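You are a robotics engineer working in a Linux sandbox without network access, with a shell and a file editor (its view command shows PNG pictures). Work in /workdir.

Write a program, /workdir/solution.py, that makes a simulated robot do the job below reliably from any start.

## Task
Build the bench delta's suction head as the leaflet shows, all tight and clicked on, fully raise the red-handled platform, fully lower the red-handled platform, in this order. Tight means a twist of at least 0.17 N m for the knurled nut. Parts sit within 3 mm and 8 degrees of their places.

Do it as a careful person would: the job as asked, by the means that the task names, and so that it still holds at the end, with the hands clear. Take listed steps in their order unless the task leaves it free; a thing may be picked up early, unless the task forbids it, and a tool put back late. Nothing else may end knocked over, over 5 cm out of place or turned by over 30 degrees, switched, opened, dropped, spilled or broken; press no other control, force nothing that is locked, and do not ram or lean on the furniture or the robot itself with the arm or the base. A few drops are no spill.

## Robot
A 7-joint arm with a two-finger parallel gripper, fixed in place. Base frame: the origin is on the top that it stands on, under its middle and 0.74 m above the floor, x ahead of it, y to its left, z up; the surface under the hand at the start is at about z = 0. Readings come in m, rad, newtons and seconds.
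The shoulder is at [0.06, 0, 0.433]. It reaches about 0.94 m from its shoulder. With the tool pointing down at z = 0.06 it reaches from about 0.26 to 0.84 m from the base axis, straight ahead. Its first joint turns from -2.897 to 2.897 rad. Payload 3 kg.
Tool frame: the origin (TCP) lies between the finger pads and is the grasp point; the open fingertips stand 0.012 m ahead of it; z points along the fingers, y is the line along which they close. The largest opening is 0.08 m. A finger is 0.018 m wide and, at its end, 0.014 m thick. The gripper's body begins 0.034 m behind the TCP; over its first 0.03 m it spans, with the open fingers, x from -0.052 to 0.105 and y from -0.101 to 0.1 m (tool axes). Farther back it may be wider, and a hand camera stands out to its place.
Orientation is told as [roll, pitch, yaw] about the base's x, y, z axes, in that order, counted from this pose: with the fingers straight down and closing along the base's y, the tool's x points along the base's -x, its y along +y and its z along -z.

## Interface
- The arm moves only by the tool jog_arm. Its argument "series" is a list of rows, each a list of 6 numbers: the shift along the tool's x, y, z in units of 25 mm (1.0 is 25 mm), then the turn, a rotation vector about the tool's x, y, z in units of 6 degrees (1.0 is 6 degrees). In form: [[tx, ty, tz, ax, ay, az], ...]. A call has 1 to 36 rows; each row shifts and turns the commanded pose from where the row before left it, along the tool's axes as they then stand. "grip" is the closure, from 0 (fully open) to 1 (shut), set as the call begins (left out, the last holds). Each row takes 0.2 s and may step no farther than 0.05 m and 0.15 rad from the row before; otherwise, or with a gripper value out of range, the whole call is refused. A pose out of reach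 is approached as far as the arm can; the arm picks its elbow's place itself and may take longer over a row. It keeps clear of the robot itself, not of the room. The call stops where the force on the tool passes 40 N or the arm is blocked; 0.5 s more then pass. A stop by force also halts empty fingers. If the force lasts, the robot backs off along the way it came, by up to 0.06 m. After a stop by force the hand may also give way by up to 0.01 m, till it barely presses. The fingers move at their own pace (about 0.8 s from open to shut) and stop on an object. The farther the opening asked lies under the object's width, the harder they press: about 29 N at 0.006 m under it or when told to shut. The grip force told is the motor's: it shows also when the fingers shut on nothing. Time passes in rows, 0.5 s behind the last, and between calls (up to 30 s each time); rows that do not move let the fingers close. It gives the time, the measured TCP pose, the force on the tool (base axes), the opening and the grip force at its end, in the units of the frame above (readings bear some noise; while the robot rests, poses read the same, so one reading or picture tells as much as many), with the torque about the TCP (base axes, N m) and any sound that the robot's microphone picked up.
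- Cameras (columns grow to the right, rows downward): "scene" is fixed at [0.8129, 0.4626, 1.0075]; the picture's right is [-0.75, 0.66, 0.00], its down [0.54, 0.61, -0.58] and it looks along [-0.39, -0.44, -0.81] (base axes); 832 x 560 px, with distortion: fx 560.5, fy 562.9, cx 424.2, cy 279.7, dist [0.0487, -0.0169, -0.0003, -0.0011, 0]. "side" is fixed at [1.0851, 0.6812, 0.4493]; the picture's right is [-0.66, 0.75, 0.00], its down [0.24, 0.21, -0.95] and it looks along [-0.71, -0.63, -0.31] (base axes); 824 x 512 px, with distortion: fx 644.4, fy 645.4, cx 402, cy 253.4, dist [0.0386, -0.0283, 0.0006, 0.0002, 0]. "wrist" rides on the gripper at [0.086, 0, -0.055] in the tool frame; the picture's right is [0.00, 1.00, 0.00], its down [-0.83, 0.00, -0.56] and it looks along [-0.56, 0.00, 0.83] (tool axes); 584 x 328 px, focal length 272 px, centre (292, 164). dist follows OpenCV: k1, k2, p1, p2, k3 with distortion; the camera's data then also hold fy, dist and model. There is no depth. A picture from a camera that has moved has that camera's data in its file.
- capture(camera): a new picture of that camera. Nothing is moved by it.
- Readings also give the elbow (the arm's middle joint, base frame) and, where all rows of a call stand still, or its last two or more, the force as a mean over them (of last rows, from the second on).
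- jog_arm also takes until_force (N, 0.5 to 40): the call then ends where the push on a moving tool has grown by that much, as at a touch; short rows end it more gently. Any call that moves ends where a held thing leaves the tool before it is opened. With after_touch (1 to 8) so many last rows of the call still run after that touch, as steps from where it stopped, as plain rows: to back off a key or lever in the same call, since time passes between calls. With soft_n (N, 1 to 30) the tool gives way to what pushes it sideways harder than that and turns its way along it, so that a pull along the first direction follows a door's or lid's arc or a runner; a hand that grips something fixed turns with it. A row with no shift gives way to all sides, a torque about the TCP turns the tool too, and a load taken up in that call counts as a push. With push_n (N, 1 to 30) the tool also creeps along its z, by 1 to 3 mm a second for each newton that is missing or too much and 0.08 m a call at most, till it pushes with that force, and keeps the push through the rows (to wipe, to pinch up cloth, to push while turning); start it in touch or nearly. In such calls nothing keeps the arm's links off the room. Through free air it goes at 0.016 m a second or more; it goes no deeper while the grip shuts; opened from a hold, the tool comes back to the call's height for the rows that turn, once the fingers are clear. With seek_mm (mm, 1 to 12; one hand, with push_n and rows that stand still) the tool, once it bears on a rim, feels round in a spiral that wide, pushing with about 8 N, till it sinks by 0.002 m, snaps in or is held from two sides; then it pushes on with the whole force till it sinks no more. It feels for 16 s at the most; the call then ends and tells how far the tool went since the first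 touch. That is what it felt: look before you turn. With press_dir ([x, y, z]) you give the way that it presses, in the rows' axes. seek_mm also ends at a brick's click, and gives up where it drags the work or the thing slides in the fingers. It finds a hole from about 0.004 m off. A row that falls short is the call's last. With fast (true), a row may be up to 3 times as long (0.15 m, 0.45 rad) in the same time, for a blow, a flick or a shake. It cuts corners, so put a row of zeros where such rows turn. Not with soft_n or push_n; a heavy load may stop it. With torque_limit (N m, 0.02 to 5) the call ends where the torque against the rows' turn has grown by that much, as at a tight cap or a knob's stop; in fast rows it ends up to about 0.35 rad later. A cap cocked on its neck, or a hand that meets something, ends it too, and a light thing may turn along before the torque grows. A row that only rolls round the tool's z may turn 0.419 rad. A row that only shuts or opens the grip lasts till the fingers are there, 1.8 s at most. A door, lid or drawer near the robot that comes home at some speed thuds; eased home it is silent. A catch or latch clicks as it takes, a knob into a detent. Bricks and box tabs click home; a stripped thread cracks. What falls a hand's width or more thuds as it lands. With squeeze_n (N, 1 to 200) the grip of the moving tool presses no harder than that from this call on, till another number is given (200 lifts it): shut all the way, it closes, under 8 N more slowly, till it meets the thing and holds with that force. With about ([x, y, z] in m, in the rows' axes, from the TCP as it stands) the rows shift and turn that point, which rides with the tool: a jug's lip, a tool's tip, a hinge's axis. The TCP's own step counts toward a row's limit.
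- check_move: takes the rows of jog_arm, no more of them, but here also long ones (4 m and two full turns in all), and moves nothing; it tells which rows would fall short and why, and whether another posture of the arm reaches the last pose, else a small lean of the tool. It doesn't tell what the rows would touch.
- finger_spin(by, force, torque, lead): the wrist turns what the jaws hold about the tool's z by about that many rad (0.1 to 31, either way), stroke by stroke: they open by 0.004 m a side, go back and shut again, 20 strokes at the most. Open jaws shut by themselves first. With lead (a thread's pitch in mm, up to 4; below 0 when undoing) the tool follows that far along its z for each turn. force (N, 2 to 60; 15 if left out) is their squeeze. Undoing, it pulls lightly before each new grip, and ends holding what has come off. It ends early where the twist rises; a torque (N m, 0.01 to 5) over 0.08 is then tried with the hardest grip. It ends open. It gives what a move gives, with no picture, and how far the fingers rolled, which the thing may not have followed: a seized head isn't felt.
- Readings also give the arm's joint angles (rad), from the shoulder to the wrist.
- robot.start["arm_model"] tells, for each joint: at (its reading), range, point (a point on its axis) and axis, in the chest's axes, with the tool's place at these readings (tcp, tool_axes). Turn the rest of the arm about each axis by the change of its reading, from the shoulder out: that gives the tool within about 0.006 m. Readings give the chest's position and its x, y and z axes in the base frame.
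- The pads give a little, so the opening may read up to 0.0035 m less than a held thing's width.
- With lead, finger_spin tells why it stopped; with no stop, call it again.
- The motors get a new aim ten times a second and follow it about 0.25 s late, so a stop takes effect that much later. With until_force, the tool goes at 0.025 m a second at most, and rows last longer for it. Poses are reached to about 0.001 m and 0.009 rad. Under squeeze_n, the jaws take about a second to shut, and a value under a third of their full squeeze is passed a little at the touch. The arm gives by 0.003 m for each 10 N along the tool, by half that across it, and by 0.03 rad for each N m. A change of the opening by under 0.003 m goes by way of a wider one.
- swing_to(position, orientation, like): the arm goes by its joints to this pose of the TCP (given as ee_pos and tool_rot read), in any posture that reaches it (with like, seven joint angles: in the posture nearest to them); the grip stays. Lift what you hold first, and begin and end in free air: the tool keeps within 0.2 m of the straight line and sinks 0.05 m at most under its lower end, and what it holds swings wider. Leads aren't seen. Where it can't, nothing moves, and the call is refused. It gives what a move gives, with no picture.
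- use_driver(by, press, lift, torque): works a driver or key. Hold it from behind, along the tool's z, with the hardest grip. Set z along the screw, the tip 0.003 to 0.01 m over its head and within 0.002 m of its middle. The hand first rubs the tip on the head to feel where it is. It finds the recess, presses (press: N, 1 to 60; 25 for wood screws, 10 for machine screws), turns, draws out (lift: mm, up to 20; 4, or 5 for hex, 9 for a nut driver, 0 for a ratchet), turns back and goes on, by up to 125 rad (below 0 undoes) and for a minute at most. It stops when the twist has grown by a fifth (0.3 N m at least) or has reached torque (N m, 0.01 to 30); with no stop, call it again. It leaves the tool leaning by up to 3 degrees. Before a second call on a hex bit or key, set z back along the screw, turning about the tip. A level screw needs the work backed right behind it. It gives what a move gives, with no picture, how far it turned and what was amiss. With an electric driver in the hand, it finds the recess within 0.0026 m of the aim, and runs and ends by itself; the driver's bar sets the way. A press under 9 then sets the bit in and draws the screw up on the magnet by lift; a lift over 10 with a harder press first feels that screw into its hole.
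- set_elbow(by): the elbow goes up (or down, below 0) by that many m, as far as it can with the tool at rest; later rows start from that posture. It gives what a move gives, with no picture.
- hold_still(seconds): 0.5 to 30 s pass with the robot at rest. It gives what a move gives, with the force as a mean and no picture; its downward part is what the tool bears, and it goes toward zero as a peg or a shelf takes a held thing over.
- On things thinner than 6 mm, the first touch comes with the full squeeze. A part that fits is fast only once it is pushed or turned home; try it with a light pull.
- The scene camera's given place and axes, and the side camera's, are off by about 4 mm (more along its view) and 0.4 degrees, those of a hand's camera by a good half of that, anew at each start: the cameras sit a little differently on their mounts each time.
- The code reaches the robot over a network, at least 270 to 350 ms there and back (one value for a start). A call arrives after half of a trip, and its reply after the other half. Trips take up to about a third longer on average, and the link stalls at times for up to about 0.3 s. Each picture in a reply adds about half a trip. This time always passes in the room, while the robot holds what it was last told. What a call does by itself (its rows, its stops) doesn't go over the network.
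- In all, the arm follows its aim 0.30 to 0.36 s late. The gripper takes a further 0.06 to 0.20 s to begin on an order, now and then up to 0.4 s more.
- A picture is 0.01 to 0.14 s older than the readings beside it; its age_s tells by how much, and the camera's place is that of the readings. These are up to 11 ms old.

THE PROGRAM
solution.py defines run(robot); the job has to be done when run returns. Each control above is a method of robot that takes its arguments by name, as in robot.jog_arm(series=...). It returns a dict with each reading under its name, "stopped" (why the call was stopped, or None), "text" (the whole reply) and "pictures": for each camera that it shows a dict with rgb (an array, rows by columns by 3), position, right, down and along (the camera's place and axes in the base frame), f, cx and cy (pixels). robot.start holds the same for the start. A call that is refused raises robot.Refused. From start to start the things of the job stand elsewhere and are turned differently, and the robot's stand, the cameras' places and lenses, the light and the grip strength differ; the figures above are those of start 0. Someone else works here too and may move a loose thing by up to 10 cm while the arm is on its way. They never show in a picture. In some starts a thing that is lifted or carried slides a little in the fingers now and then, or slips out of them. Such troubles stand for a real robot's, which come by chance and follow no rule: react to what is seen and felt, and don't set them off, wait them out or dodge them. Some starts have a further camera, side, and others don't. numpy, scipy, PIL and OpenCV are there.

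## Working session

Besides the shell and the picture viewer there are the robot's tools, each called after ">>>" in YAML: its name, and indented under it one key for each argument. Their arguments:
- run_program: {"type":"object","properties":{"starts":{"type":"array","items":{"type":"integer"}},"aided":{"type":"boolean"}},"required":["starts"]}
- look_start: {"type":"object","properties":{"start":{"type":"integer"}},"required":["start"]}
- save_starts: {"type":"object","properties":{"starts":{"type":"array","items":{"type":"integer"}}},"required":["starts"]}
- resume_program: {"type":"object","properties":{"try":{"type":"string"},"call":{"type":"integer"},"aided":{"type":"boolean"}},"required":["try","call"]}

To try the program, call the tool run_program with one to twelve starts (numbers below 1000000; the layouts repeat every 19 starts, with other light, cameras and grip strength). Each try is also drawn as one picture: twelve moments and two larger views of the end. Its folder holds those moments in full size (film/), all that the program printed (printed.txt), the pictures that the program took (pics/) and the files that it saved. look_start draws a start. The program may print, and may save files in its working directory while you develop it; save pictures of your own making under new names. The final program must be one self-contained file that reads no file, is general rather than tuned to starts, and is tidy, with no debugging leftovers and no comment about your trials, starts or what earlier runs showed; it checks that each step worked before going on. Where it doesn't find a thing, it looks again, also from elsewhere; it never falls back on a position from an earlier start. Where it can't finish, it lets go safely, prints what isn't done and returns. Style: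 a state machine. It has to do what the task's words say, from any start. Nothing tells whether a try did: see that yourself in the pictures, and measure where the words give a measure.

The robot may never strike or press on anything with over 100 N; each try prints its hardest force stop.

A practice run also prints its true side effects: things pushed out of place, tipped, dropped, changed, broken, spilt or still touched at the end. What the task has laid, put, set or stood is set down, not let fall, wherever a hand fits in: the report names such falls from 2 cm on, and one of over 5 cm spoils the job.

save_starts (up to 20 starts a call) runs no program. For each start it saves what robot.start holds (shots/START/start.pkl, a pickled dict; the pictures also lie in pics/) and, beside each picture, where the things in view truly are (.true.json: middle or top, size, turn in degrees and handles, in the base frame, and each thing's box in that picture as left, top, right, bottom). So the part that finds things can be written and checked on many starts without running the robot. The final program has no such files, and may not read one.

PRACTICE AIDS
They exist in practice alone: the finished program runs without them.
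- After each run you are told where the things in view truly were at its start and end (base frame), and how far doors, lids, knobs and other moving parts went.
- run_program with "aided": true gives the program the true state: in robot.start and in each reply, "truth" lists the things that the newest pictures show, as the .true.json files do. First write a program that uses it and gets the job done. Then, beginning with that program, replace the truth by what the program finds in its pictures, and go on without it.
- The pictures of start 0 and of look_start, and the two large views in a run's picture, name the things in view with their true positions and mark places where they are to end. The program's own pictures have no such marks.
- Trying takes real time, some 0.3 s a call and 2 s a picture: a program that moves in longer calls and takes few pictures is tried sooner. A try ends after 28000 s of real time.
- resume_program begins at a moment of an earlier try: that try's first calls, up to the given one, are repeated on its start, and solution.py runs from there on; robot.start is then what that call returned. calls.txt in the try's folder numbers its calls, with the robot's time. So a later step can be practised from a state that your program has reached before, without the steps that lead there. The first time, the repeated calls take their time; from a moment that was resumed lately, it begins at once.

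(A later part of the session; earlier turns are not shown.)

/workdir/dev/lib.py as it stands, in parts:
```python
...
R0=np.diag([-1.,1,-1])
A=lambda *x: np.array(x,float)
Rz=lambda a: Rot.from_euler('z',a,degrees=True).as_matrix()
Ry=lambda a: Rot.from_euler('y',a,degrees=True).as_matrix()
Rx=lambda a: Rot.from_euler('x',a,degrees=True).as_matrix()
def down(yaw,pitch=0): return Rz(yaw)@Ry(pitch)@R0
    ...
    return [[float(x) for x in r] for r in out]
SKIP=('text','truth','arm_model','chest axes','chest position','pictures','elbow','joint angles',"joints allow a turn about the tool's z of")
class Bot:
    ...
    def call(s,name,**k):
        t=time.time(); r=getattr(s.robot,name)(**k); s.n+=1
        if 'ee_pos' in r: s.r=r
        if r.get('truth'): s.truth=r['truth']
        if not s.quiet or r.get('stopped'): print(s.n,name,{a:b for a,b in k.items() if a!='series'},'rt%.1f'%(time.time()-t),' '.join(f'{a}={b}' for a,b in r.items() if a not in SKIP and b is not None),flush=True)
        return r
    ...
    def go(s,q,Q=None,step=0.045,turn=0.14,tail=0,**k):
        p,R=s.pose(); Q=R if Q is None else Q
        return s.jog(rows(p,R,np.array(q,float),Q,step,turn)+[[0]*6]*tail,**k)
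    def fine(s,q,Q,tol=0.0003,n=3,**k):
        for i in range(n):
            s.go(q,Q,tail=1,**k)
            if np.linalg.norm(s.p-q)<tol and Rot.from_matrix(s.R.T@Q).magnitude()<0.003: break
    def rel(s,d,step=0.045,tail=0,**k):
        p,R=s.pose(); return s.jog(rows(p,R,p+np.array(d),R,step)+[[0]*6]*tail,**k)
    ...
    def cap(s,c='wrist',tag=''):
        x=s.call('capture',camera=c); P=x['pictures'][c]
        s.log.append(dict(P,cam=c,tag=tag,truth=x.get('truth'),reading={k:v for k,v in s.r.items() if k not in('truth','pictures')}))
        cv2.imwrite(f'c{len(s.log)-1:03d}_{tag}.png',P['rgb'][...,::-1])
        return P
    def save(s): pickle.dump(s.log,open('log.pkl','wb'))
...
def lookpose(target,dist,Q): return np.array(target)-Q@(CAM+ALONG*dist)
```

View /workdir/v/a.png

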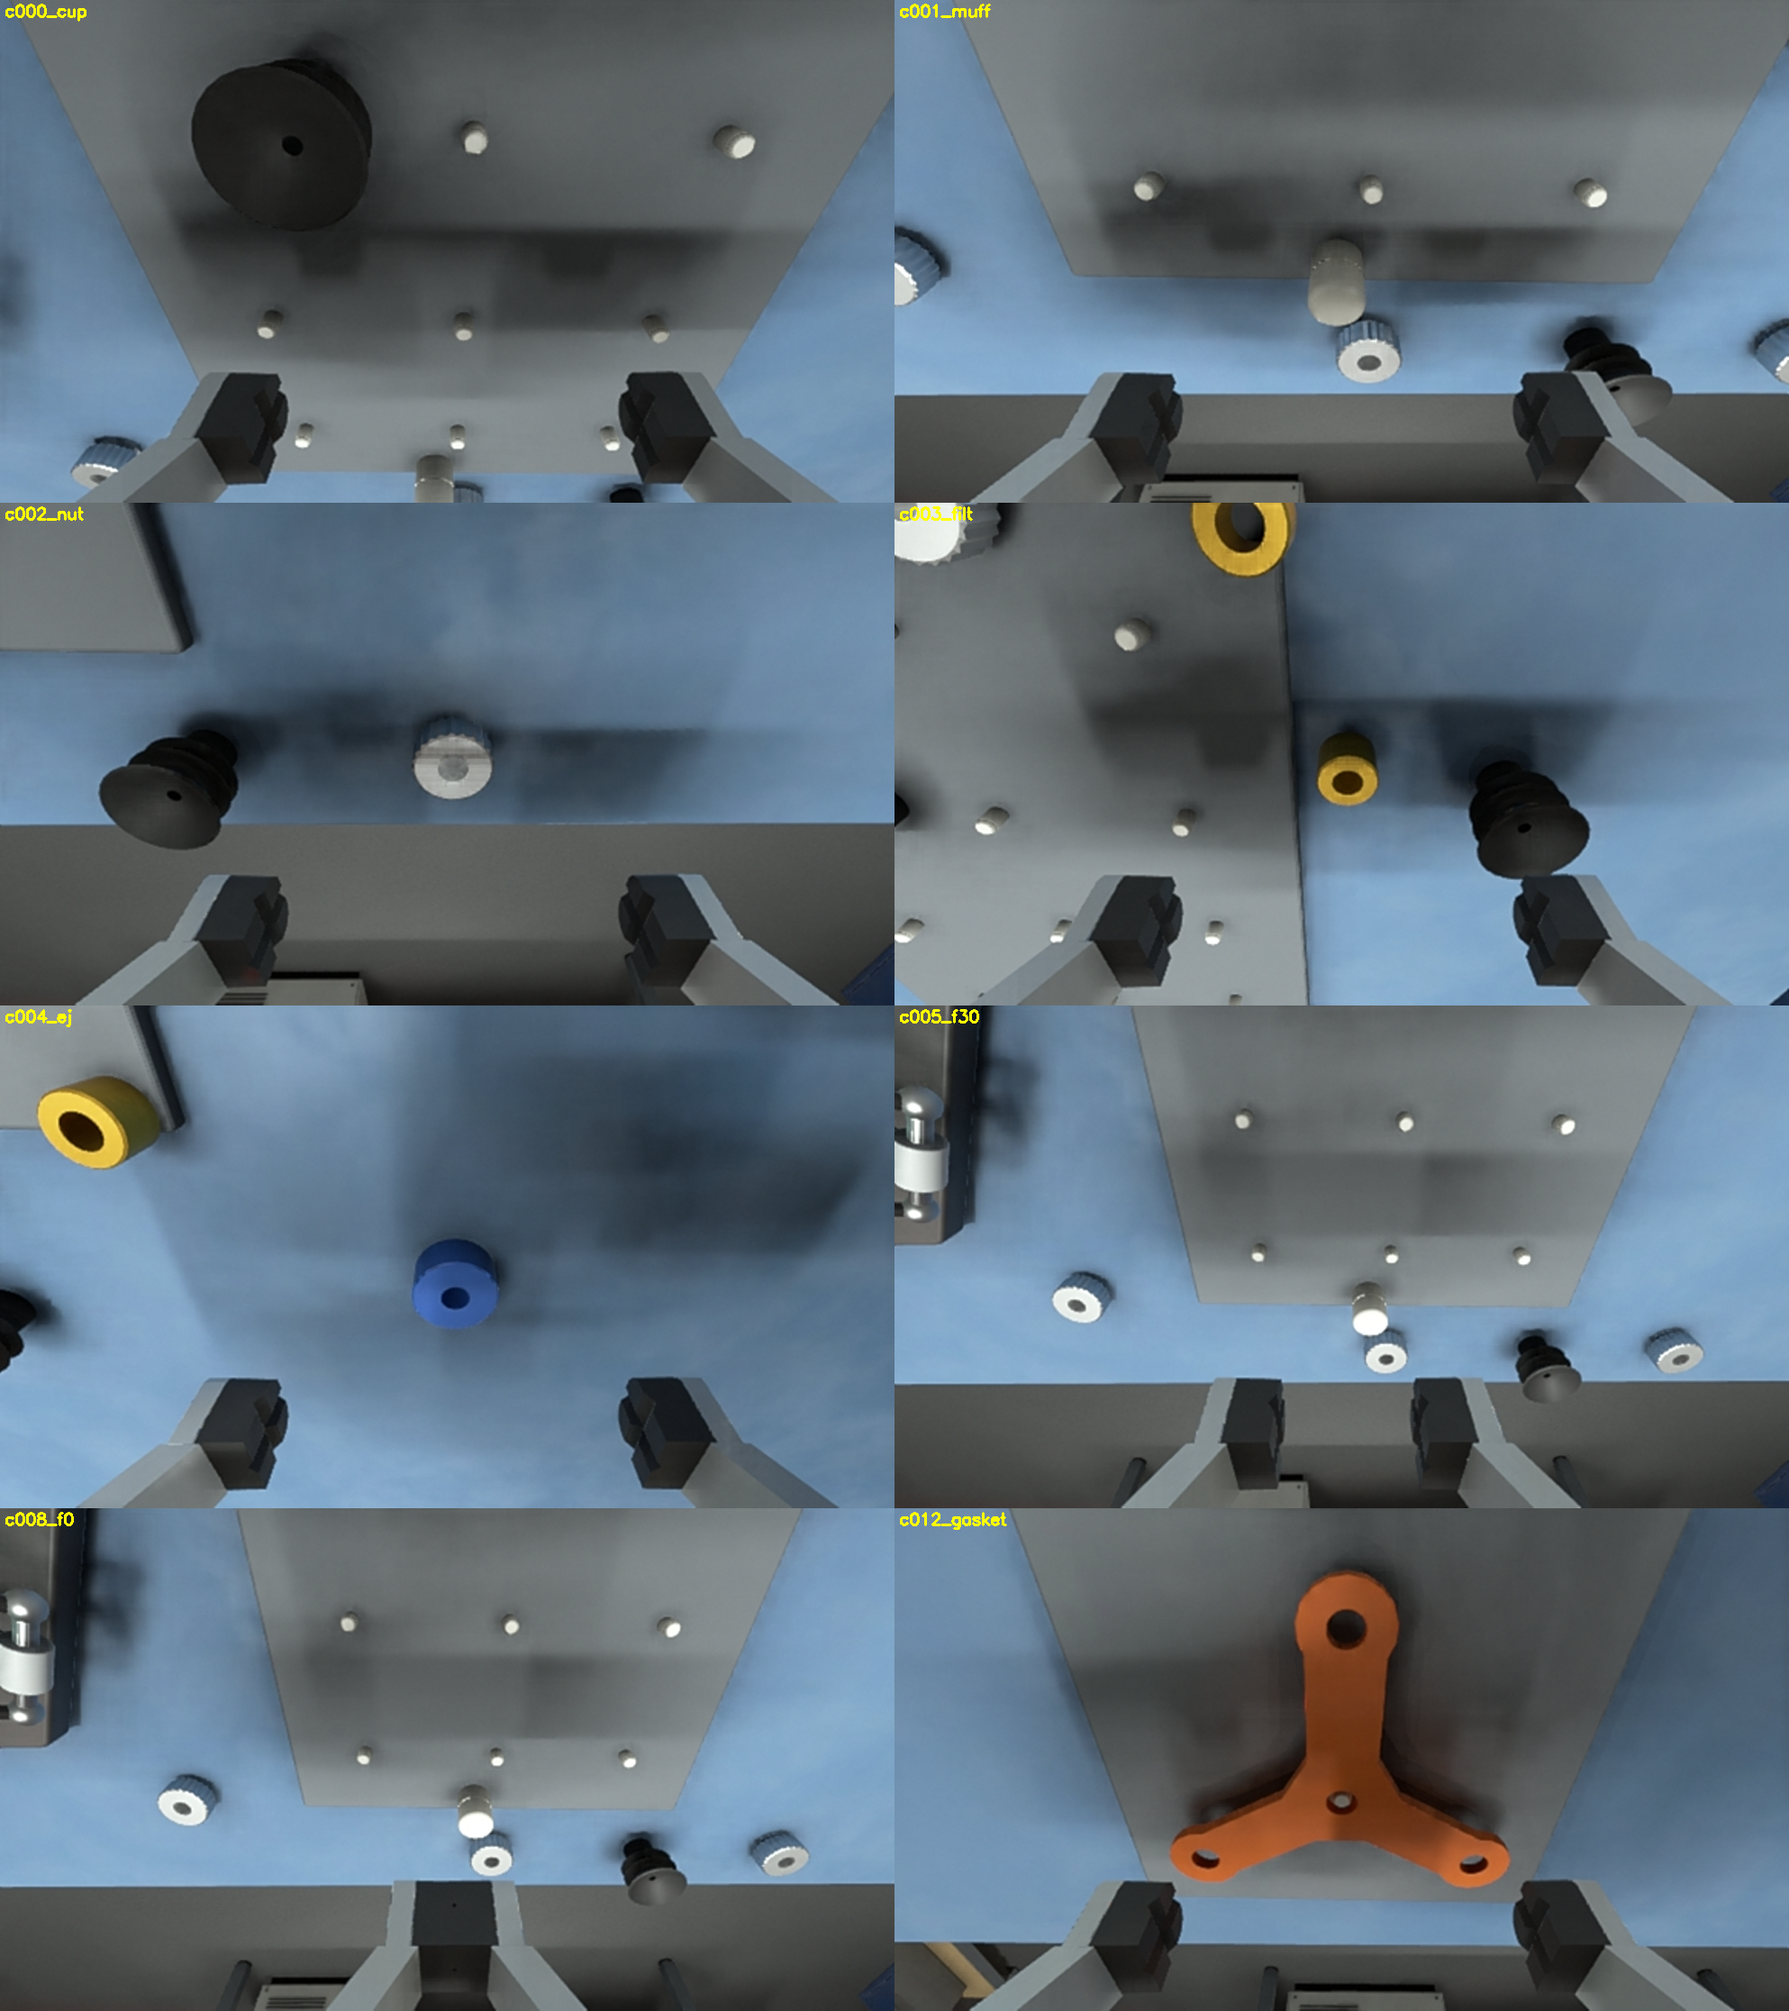

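View /workdir/v/b.png

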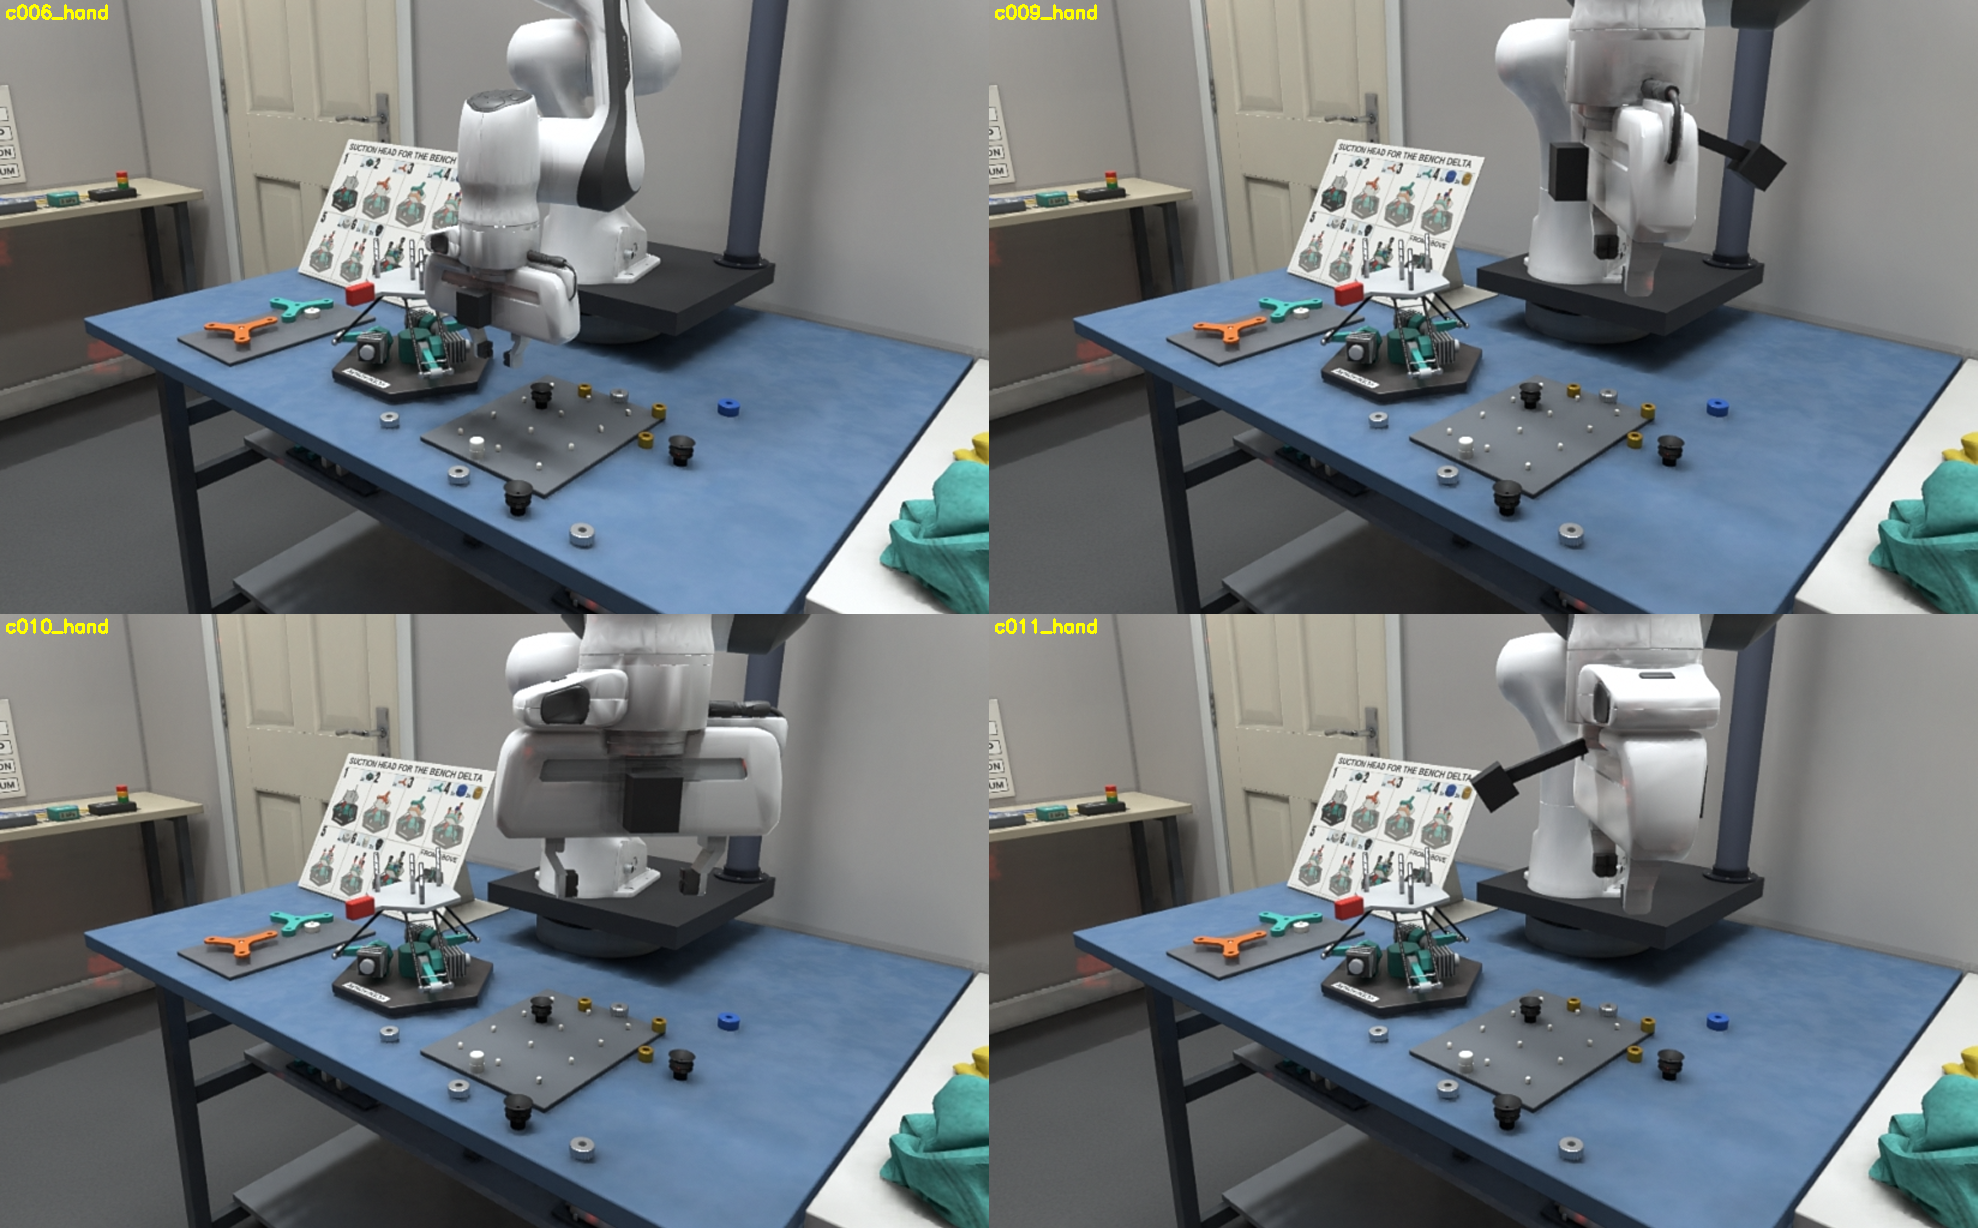

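View /workdir/v/c.png

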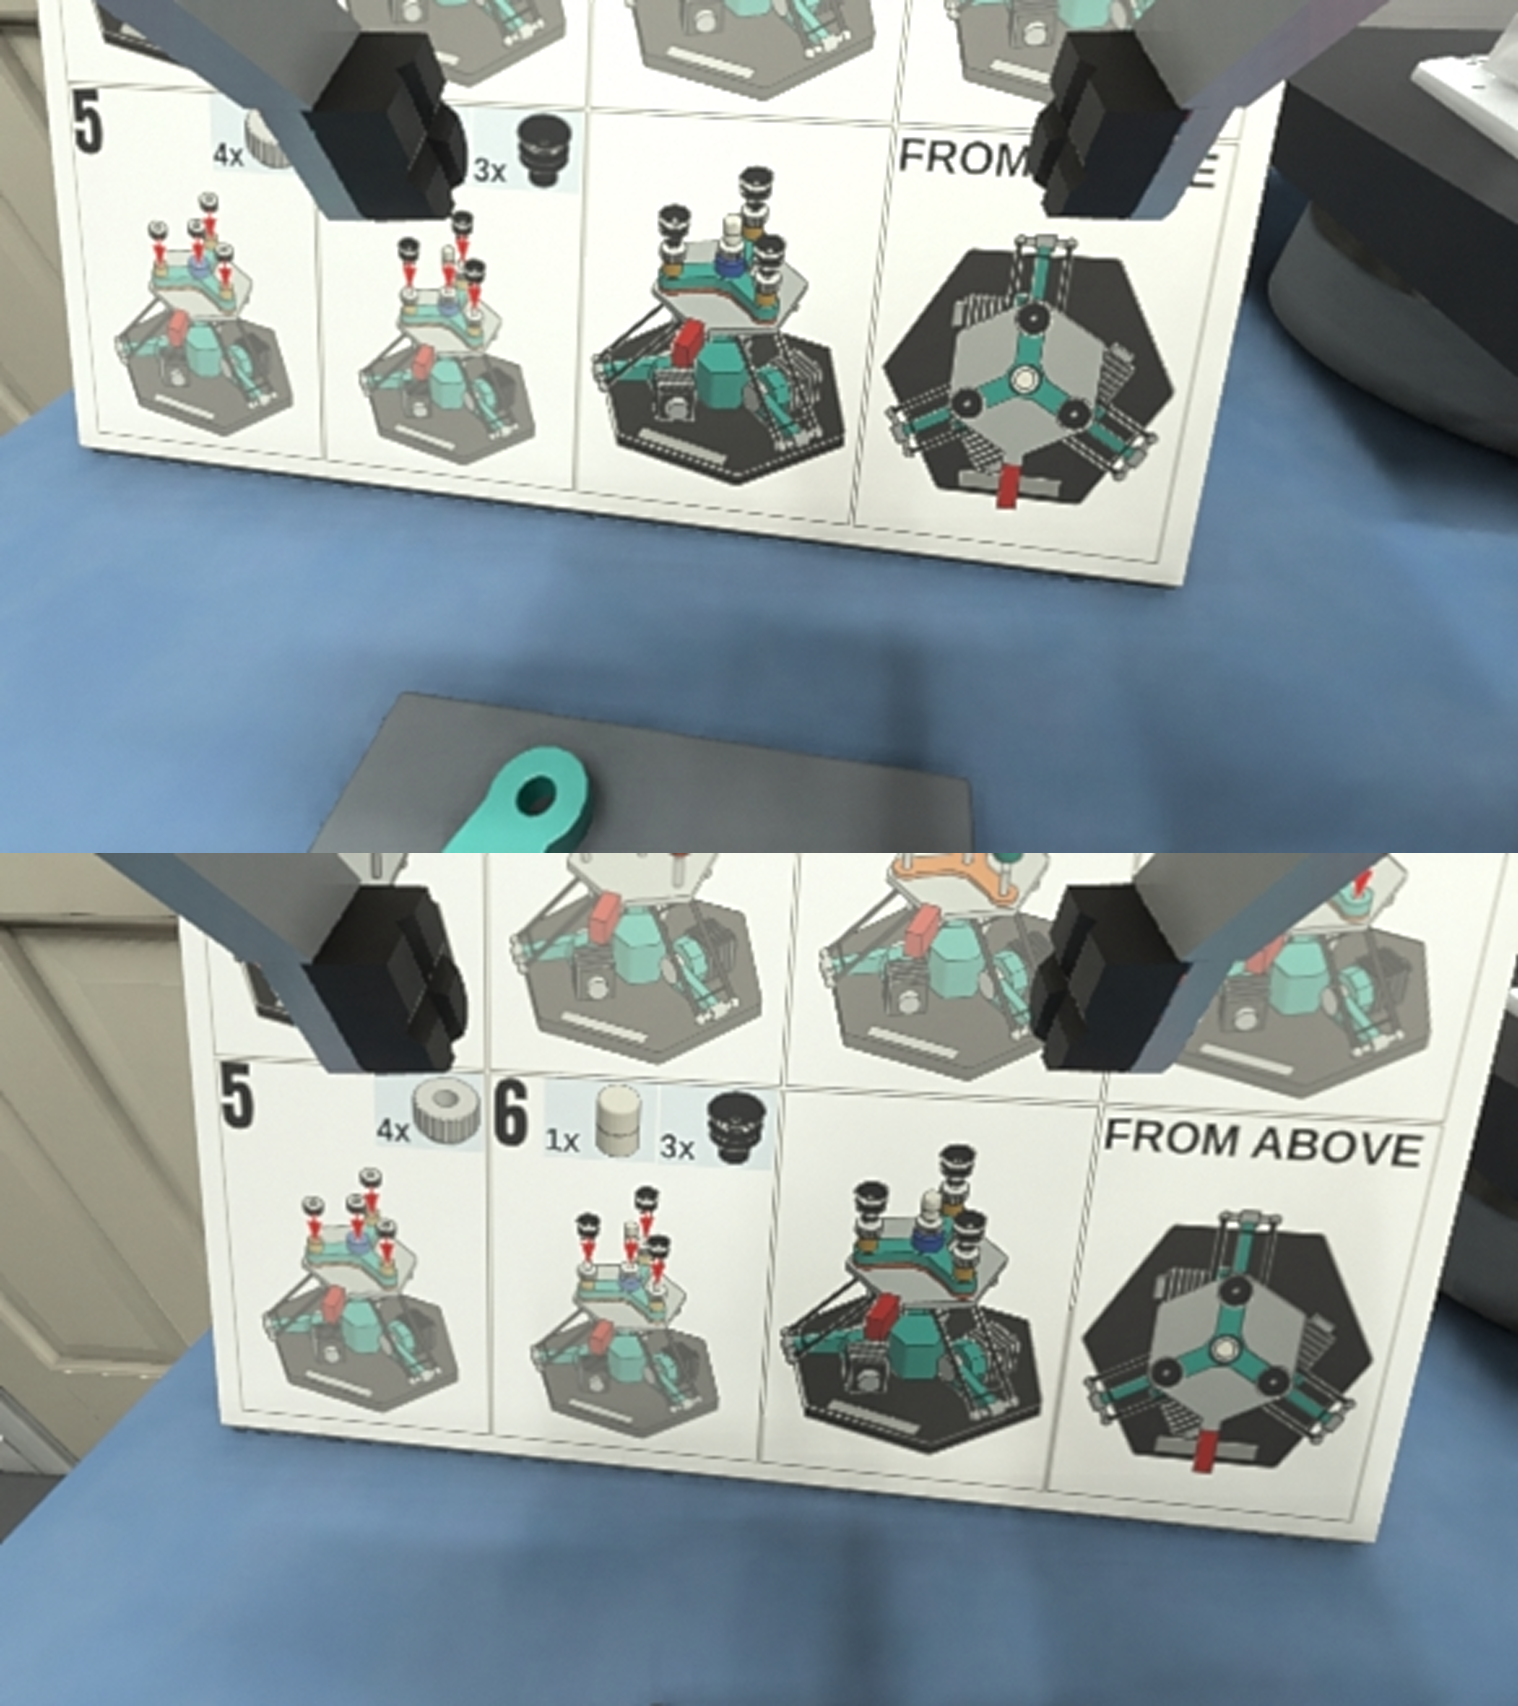

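```bash
cd /workdir; cat > dev/geo.py <<'E'
import numpy as np,cv2,json,glob,pickle
from scipy.spatial.transform import Rotation as Rot
from scipy.optimize import least_squares
from scipy.ndimage import map_coordinates
np.set_printoptions(precision=4,suppress=True,linewidth=160)
def loadpic(f):
    P=json.load(open(f[:-4]+'.json')); P['rgb']=cv2.imread(f)[...,::-1].copy(); return P
def cam(P,e=np.zeros(6)):
    R=np.array([P['right'],P['down'],P['along']],float).T
    u,_,v=np.linalg.svd(R); R=u@v
    return np.array(P['position'])+R@e[:3], R@Rot.from_rotvec(e[3:6]).as_matrix()
def proj(P,X,e=np.zeros(6),off=0.0,fs=1):
    c,R=cam(P,e); q=(X-c)@R
    return q[...,:2]/q[...,2:]*P['f']*fs+[P['cx']-off,P['cy']-off]
def edges(img,uv,n,w):
    s=np.arange(-w-1,w+1.01,0.25)
    pts=uv[:,None]+s[None,:,None]*n[:,None]
    t=np.stack([-n[:,1],n[:,0]],1)
    prof=0
    for k in(-1,0,1):
        q=pts+k*t[:,None]
        prof=prof+np.stack([map_coordinates(img[...,c],[q[...,1],q[...,0]],order=1,mode='nearest') for c in range(3)],-1)/3
    g=np.linalg.norm(prof[:,8:]-prof[:,:-8],axis=-1); s=s[4:-4]
    i=g.argmax(1); m=g.max(1)
    W=np.clip(g-0.6*m[:,None],0,None)*(abs(s[None]-s[i][:,None])<1.6)
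    d=(W*s).sum(1)/(W.sum(1)+1e-9)
    ok=(i>0)&(i<len(s)-1)&(m>12)&(uv[:,0]>3)&(uv[:,1]>3)&(uv[:,0]<img.shape[1]-3)&(uv[:,1]<img.shape[0]-3)
    return d,ok
E
cat > dev/fit1.py <<'E'
from geo import *
Ps=[loadpic(f'/workdir/runs/003_start0/pics/0{k}_wrist.png') for k in('02','07','11','13','16')]
names='x y yaw z apo Rs rs ztop e0 e1 e2 e3 e4 e5 fs'.split()
x=np.array([0.36,-0.085,0,0.126,0.062,0.052,0.004,0.18,0,0,0,0,0,0,1.])
def model(x,P):
    c,_=cam(P,x[8:14]); X=[];T=[];K=[]
    for k in range(6):
        a=x[2]+np.radians(30+60*k); n=np.array([np.cos(a),np.sin(a),0]); t=np.array([-n[1],n[0],0])
        if (c-np.array([x[0],x[1],0]))@n>x[4]-0.003 and False: continue
        for s in np.linspace(-0.025,0.025,20): X.append(np.array([x[0],x[1],x[3]])+n*x[4]+t*s); T.append(t);K.append(0)
    for k in range(4):
        a=x[2]+np.radians(60+120*k); o=np.array([x[0],x[1],0])+(k<3)*x[5]*np.array([np.cos(a),np.sin(a),0])
        d=c-o; d[2]=0; L=np.linalg.norm(d); d/=L; t=np.array([-d[1],d[0],0]); ca=x[6]/L
        for sg in(-1,1):
            for z in np.linspace(x[3]+0.006,x[7]-0.006,14): X.append(o+[0,0,z]+x[6]*(ca*d+sg*np.sqrt(1-ca*ca)*t)); T.append([0,0,1]);K.append(1)
        for b in np.linspace(-1,1,7):
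            X.append(o+[0,0,x[7]]+(x[6]-0.001)*(-np.cos(b)*d+np.sin(b)*t)); T.append(np.sin(b)*d+np.cos(b)*t);K.append(2)
        for b in np.linspace(-1,1,7):
            X.append(o+[0,0,x[3]]+(x[6])*(np.cos(b)*d+np.sin(b)*t)); T.append(-np.sin(b)*d+np.cos(b)*t);K.append(3)
    X=np.array(X);T=np.array(T,float)
    uv=proj(P,X,x[8:14],0.5,x[14]); t=proj(P,X+T*1e-4,x[8:14],0.5,x[14])-uv; t/=np.linalg.norm(t,axis=1)[:,None]
    return uv,np.stack([-t[:,1],t[:,0]],1),np.array(K)
for w in(14,10,8,6,4,3,2,2):
    obs=[]
    for P in Ps:
        uv,n,K=model(x,P); d,ok=edges(P['rgb'].astype(float),uv,n,w); obs.append((uv+n*d[:,None],n,ok,K))
    def res(x): return np.concatenate([((model(x,P)[0]-o[0])*o[1]).sum(1)[o[2]] for P,o in zip(Ps,obs)]+[x[8:11]/0.003,x[11:14]/0.005,[(x[14]-1)/0.0001]])
    s=least_squares(res,x,loss='cauchy',f_scale=max(0.3,w/5),x_scale=0.001); x=s.x
    print(w,np.median(abs(s.fun)),{a:round(float(b),5) for a,b in zip(names,x)})
ims=[]
for P,o in zip(Ps,obs):
    uv,n,K=model(x,P); r=((uv-o[0])*o[1]).sum(1); print([round(np.median(abs(r[o[2]&(K==k)])),2) for k in range(4)])
    im=cv2.resize(P['rgb'][...,::-1],None,fx=3,fy=3,interpolation=cv2.INTER_CUBIC)
    for p in uv: cv2.circle(im,tuple(int(v) for v in p*3+1),1,(0,255,0),-1)
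    ims.append(im[:850,450:1300])
cv2.imwrite('/workdir/v/a.png',np.hstack(ims[2:5:2]))
E
cd dev; python3 fit1.py
```

```text
14 0.6735263797138071 {'x': 0.35959, 'y': -0.08583, 'yaw': 0.00459, 'z': 0.14015, 'apo': 0.06073, 'Rs': 0.05184, 'rs': 0.00347, 'ztop': 0.18886, 'e0': -0.00169, 'e1': 0.00293, 'e2': 0.00282, 'e3': -0.00103, 'e4': 0.00197, 'e5': -0.00235, 'fs': 0.99999}
10 0.3768154759456966 {'x': 0.35952, 'y': -0.08589, 'yaw': 0.00466, 'z': 0.1401, 'apo': 0.06036, 'Rs': 0.05175, 'rs': 0.0037, 'ztop': 0.19142, 'e0': -0.00177, 'e1': 0.00292, 'e2': 0.00379, 'e3': -0.00042, 'e4': 0.00178, 'e5': -0.00236, 'fs': 1.0}
8 0.3316926597896319 {'x': 0.35953, 'y': -0.08588, 'yaw': 0.00503, 'z': 0.14012, 'apo': 0.06028, 'Rs': 0.05168, 'rs': 0.00373, 'ztop': 0.19238, 'e0': -0.00181, 'e1': 0.00272, 'e2': 0.00395, 'e3': -0.00151, 'e4': 0.0021, 'e5': -0.00254, 'fs': 0.99999}
6 0.3024964056366969 {'x': 0.35953, 'y': -0.08587, 'yaw': 0.00421, 'z': 0.13662, 'apo': 0.06013, 'Rs': 0.05158, 'rs': 0.00372, 'ztop': 0.18852, 'e0': -0.00176, 'e1': 0.00077, 'e2': 0.00719, 'e3': -0.00118, 'e4': 0.00179, 'e5': -0.00224, 'fs': 0.99999}
4 0.2780040395230614 {'x': 0.35954, 'y': -0.08586, 'yaw': 0.00304, 'z': 0.13507, 'apo': 0.06013, 'Rs': 0.05164, 'rs': 0.00373, 'ztop': 0.18682, 'e0': -0.00166, 'e1': -0.00016, 'e2': 0.00838, 'e3': -0.00142, 'e4': 0.00116, 'e5': -0.0016, 'fs': 0.99999}
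3 0.2603724582263904 {'x': 0.35954, 'y': -0.08586, 'yaw': 0.00269, 'z': 0.13469, 'apo': 0.06012, 'Rs': 0.05166, 'rs': 0.00373, 'ztop': 0.18672, 'e0': -0.00163, 'e1': -0.00038, 'e2': 0.00866, 'e3': -0.00135, 'e4': 0.00097, 'e5': -0.00133, 'fs': 1.0}
2 0.24553888236760718 {'x': 0.35954, 'y': -0.08586, 'yaw': 0.00204, 'z': 0.13488, 'apo': 0.06016, 'Rs': 0.05175, 'rs': 0.00374, 'ztop': 0.18685, 'e0': -0.00157, 'e1': -0.00031, 'e2': 0.00831, 'e3': -0.00147, 'e4': 0.00056, 'e5': -0.00081, 'fs': 1.0}
2 0.24501112787760804 {'x': 0.35955, 'y': -0.08586, 'yaw': 0.00199, 'z': 0.13491, 'apo': 0.06015, 'Rs': 0.05175, 'rs': 0.00374, 'ztop': 0.18686, 'e0': -0.00157, 'e1': -0.0003, 'e2': 0.00828, 'e3': -0.00154, 'e4': 0.00053, 'e5': -0.00078, 'fs': 1.0}
[np.float64(0.17), np.float64(0.17), np.float64(0.98), np.float64(0.33)]
[np.float64(0.25), np.float64(0.31), np.float64(0.47), np.float64(0.38)]
[np.float64(0.2), np.float64(0.28), np.float64(0.52), np.float64(0.56)]
[np.float64(0.18), np.float64(0.17), np.float64(1.14), np.float64(0.6)]
[np.float64(0.39), np.float64(0.16), np.float64(0.68), np.float64(0.13)]
```

View /workdir/v/a.png

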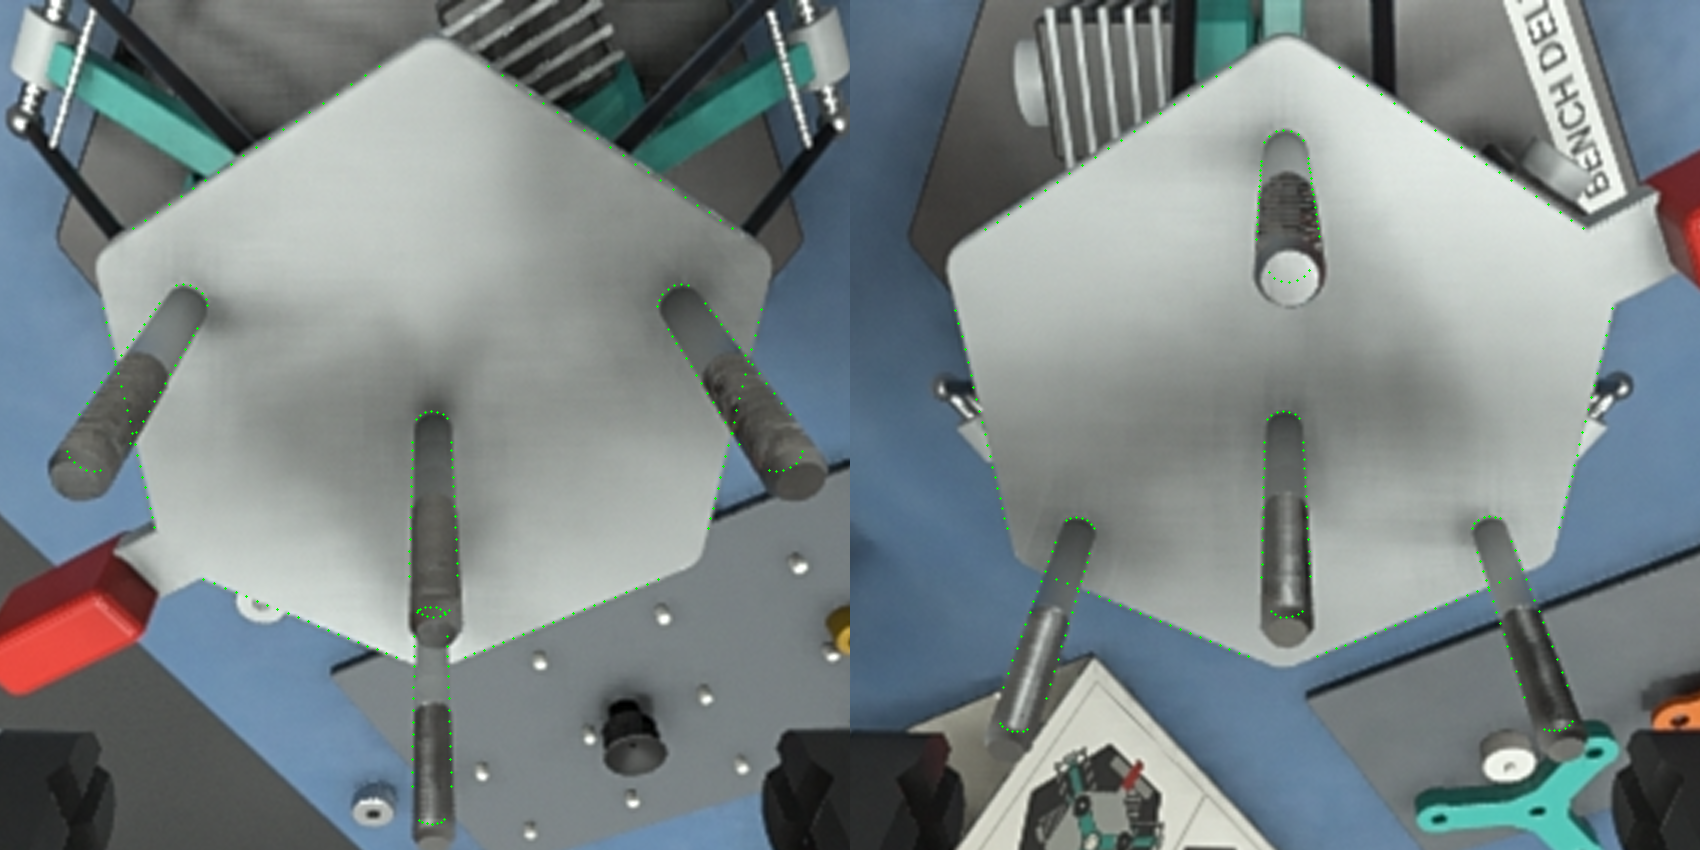

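```bash
cd /workdir; cat > solution.py <<'E'
import sys; sys.path.insert(0,'/workdir/dev')
from lib import *
def run(robot):
    b=Bot(robot); c=A(0.3596,-0.0858,0.165)
    b.go([0.42,0.1,0.33],down(0))
    b.quiet=True
    for yaw,pit,rol,d in [(0,0,0,0.2),(0,25,0,0.17),(0,-25,0,0.2),(30,0,25,0.22),(30,0,-25,0.22),(90,0,0,0.17),(150,0,0,0.17),(190,0,0,0.2),(90,0,0,0.3),(-30,0,0,0.17),(-90,0,0,0.17)]:
        Q=Rz(yaw)@Rx(rol)@Ry(pit)@R0
        p=lookpose(c,d,Q); p[2]=max(p[2],0.235)
        b.go(p,Q,tail=2); b.cap(tag='cal'); print(b.p-p,b.r['joint angles'])
    b.go([0.36,-0.085,0.25],down(0),grip=1)
    b.fine(A(0.3596,-0.0858,0.215),down(0))
    b.quiet=False
    for d in [(0.0005,0,0),(0.0005,0,0),(-0.0005,0,0),(-0.0005,0,0),(0,0.0003,0),(0,0.0003,0),(0,-0.0003,0),(0,-0.0003,0)]:
        b.rel(d,tail=1)
    b.cap(tag='closed')
    b.rel((0,0,-0.025),step=0.002,until_force=2)
    b.call('hold_still',seconds=0.5); b.cap(tag='touch')
    b.rel((0,0,-0.001),tail=3); b.rel((0,0,-0.001),tail=3); b.rel((0,0,-0.001),tail=3); b.cap(tag='touch2')
    b.rel((0,0,0.02),tail=2)
    b.fine(A(0.3596+0.04,-0.0858,0.215),down(90))
    b.go(A(0.3596+0.04,-0.0858,0.175),down(90))
    b.rel((0,0,-0.035),step=0.002,until_force=2)
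    b.call('hold_still',seconds=0.5)
    b.rel((0,0,0.08))
    b.go(A(0.45,0.06,0.25),down(-90)); b.fine(A(0.45,0.06,0.025),down(-10))
    b.rel((0,0,-0.025),step=0.002,until_force=2)
    b.call('hold_still',seconds=0.5)
    b.rel((0,0,0.1))
    b.save()
E
sed -i 's/b.go(A(0.45,0.06,0.25),down(-90)); b.fine(A(0.45,0.06,0.025),down(-10))/b.go(A(0.45,0.32,0.25),down(0)); b.fine(A(0.45,0.32,0.025),down(0))/' solution.py
```

```text
(no output)
```

>>> run_program:
  starts: [0]
  aided: true

```text
start 0: the program ran to its end; ended at 102 s after 58 calls; force stops 1, the hardest at 40 N; side effects: none; picture: runs/006_start0/film.png
truly, at the start (base frame, m): bench delta middle [0.36, -0.085, 0.035], turned 90.0 degrees; star gasket middle [0.449, -0.375, 0.023], turned 89.0 degrees; star manifold middle [0.314, -0.412, 0.014], turned 68.0 degrees; brass filter middle [0.284, 0.16, 0.015], turned 33.0 degrees; brass filter middle [0.338, 0.284, 0.007], turned -101.0 degrees; brass filter middle [0.273, 0.264, 0.015], turned -37.0 degrees; blue ejector middle [0.19, 0.319, 0.007], turned -118.0 degrees; knurled nut middle [0.504, 0.017, 0.007], turned -147.0 degrees; knurled nut middle [0.544, 0.333, 0.007], turned -57.0 degrees; knurled nut middle [0.267, 0.203, 0.015], turned 126.0 degrees; knurled nut middle [0.543, 0.172, 0.007], turned -101.0 degrees; small suction cup middle [0.546, 0.257, 0.014], turned 3.0 degrees; small suction cup middle [0.394, 0.167, 0.022], turned 32.0 degrees; small suction cup middle [0.349, 0.334, 0.014], turned -5.0 degrees; white muffler middle [0.501, 0.161, 0.019], turned 149.0 degrees; red-handled platform middle [0.373, -0.085, 0.137], slid to 0.0001 (shut 0.0, open 0.06)
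truly, at the end (base frame, m): bench delta middle [0.36, -0.085, 0.035], turned 90.0 degrees; star gasket middle [0.449, -0.375, 0.023], turned 89.0 degrees; star manifold middle [0.314, -0.412, 0.014], turned 68.0 degrees; brass filter middle [0.284, 0.16, 0.015], turned 33.0 degrees; brass filter middle [0.338, 0.284, 0.007], turned -101.0 degrees; brass filter middle [0.273, 0.264, 0.015], turned -37.0 degrees; blue ejector middle [0.19, 0.319, 0.007], turned -118.0 degrees; knurled nut middle [0.504, 0.017, 0.007], turned -147.0 degrees; knurled nut middle [0.544, 0.333, 0.007], turned -57.0 degrees; knurled nut middle [0.267, 0.203, 0.015], turned 126.0 degrees; knurled nut middle [0.543, 0.172, 0.007], turned -101.0 degrees; small suction cup middle [0.546, 0.257, 0.014], turned 3.0 degrees; small suction cup middle [0.394, 0.167, 0.022], turned 32.0 degrees; small suction cup middle [0.349, 0.334, 0.014], turned -5.0 degrees; white muffler middle [0.501, 0.161, 0.019], turned 149.0 degrees; red-handled platform middle [0.373, -0.085, 0.137], slid to 0.0 (shut 0.0, open 0.06)
truly, parts that move: red-handled platform slides from 0 (shut) to 60 (open) mm: 0.1 at the start, 0 to 0.1 on the way, 0 at the end
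d by as much as was asked; the commanded pose now lies on the row's line, as far along as the tool got
50 hold_still {'seconds': 0.5} rt2.2 time_s=84.1 ee_pos=[0.3992, -0.086, 0.1615] tool_rot=[0.009, 0.0, 1.569] wrist_force=[0.5, 0.1, 0.9] mean force=[0.13, 0.07, 0.77] torque=[-0.01, -0.01, -0.04] finger_gap=0.0001 grip_force=0.1 stops so far=1, the hardest at 40 N
51 jog_arm {} rt1.5 time_s=85.9 ee_pos=[0.3984, -0.0875, 0.2393] tool_rot=[0.007, 0.002, 1.571] wrist_force=[0.2, 1.1, -0.9] torque=[-0.01, 0.02, 0.01] finger_gap=0.0001 grip_force=0.1 stops so far=1, the hardest at 40 N
52 jog_arm {} rt3.1 time_s=90.3 ee_pos=[0.4521, 0.3218, 0.2556] tool_rot=[0.002, -0.005, 0.002] wrist_force=[0.1, 0.7, 0.6] torque=[0.0, 0.01, -0.01] finger_gap=0.0001 grip_force=0.1 stops so far=1, the hardest at 40 N
53 jog_arm {} rt3.2 time_s=93.7 ee_pos=[0.4492, 0.3236, 0.025] tool_rot=[-0.002, 0.0, -0.002] wrist_force=[-0.5, -0.6, 0.4] torque=[-0.01, -0.01, -0.02] finger_gap=0.0001 grip_force=0.1 stops so far=1, the hardest at 40 N
54 jog_arm {} rt1.3 time_s=95.3 ee_pos=[0.4496, 0.3192, 0.0251] tool_rot=[-0.002, 0.0, -0.002] wrist_force=[-0.4, -1.5, 0.2] torque=[-0.01, 0.0, 0.0] finger_gap=0.0001 grip_force=0.1 stops so far=1, the hardest at 40 N
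55 jog_arm {} rt1.1 time_s=96.7 ee_pos=[0.4499, 0.32, 0.0243] tool_rot=[0.005, 0.007, -0.002] wrist_force=[0.6, 0.3, 0.0] torque=[0.02, 0.02, -0.01] finger_gap=0.0001 grip_force=0.0 stops so far=1, the hardest at 40 N
56 jog_arm {'until_force': 2} rt2.8 stopped=stopped in row 8: the force on the tool changed by as much as was asked; the commanded pose now lies on the row's line, as far along as the tool got time_s=99.2 ee_pos=[0.4494, 0.3169, 0.0125] tool_rot=[0.003, 0.007, -0.002] wrist_force=[-0.2, 1.0, -0.3] torque=[0.0, 0.02, 0.0] finger_gap=0.0001 grip_force=0.1 stops so far=1, the hardest at 40 N stopped in row 8=the force on the tool changed by as much as was asked; the commanded pose now lies on the row's line, as far along as the tool got
57 hold_still {'seconds': 0.5} rt1.2 time_s=100.6 ee_pos=[0.4501, 0.3177, 0.0124] tool_rot=[0.005, 0.007, -0.002] wrist_force=[0.1, -0.3, -0.9] mean force=[-0.03, -0.06, 0.08] torque=[0.0, 0.03, 0.01] finger_gap=0.0001 grip_force=0.0 stops so far=1, the hardest at 40 N
58 jog_arm {} rt1.3 time_s=102.2 ee_pos=[0.4477, 0.3161, 0.1122] tool_rot=[0.005, 0.005, -0.002] wrist_force=[0.0, 0.6, -0.4] torque=[0.01, -0.01, 0.01] finger_gap=0.0001 grip_force=0.0 stops so far=1, the hardest at 40 N
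```

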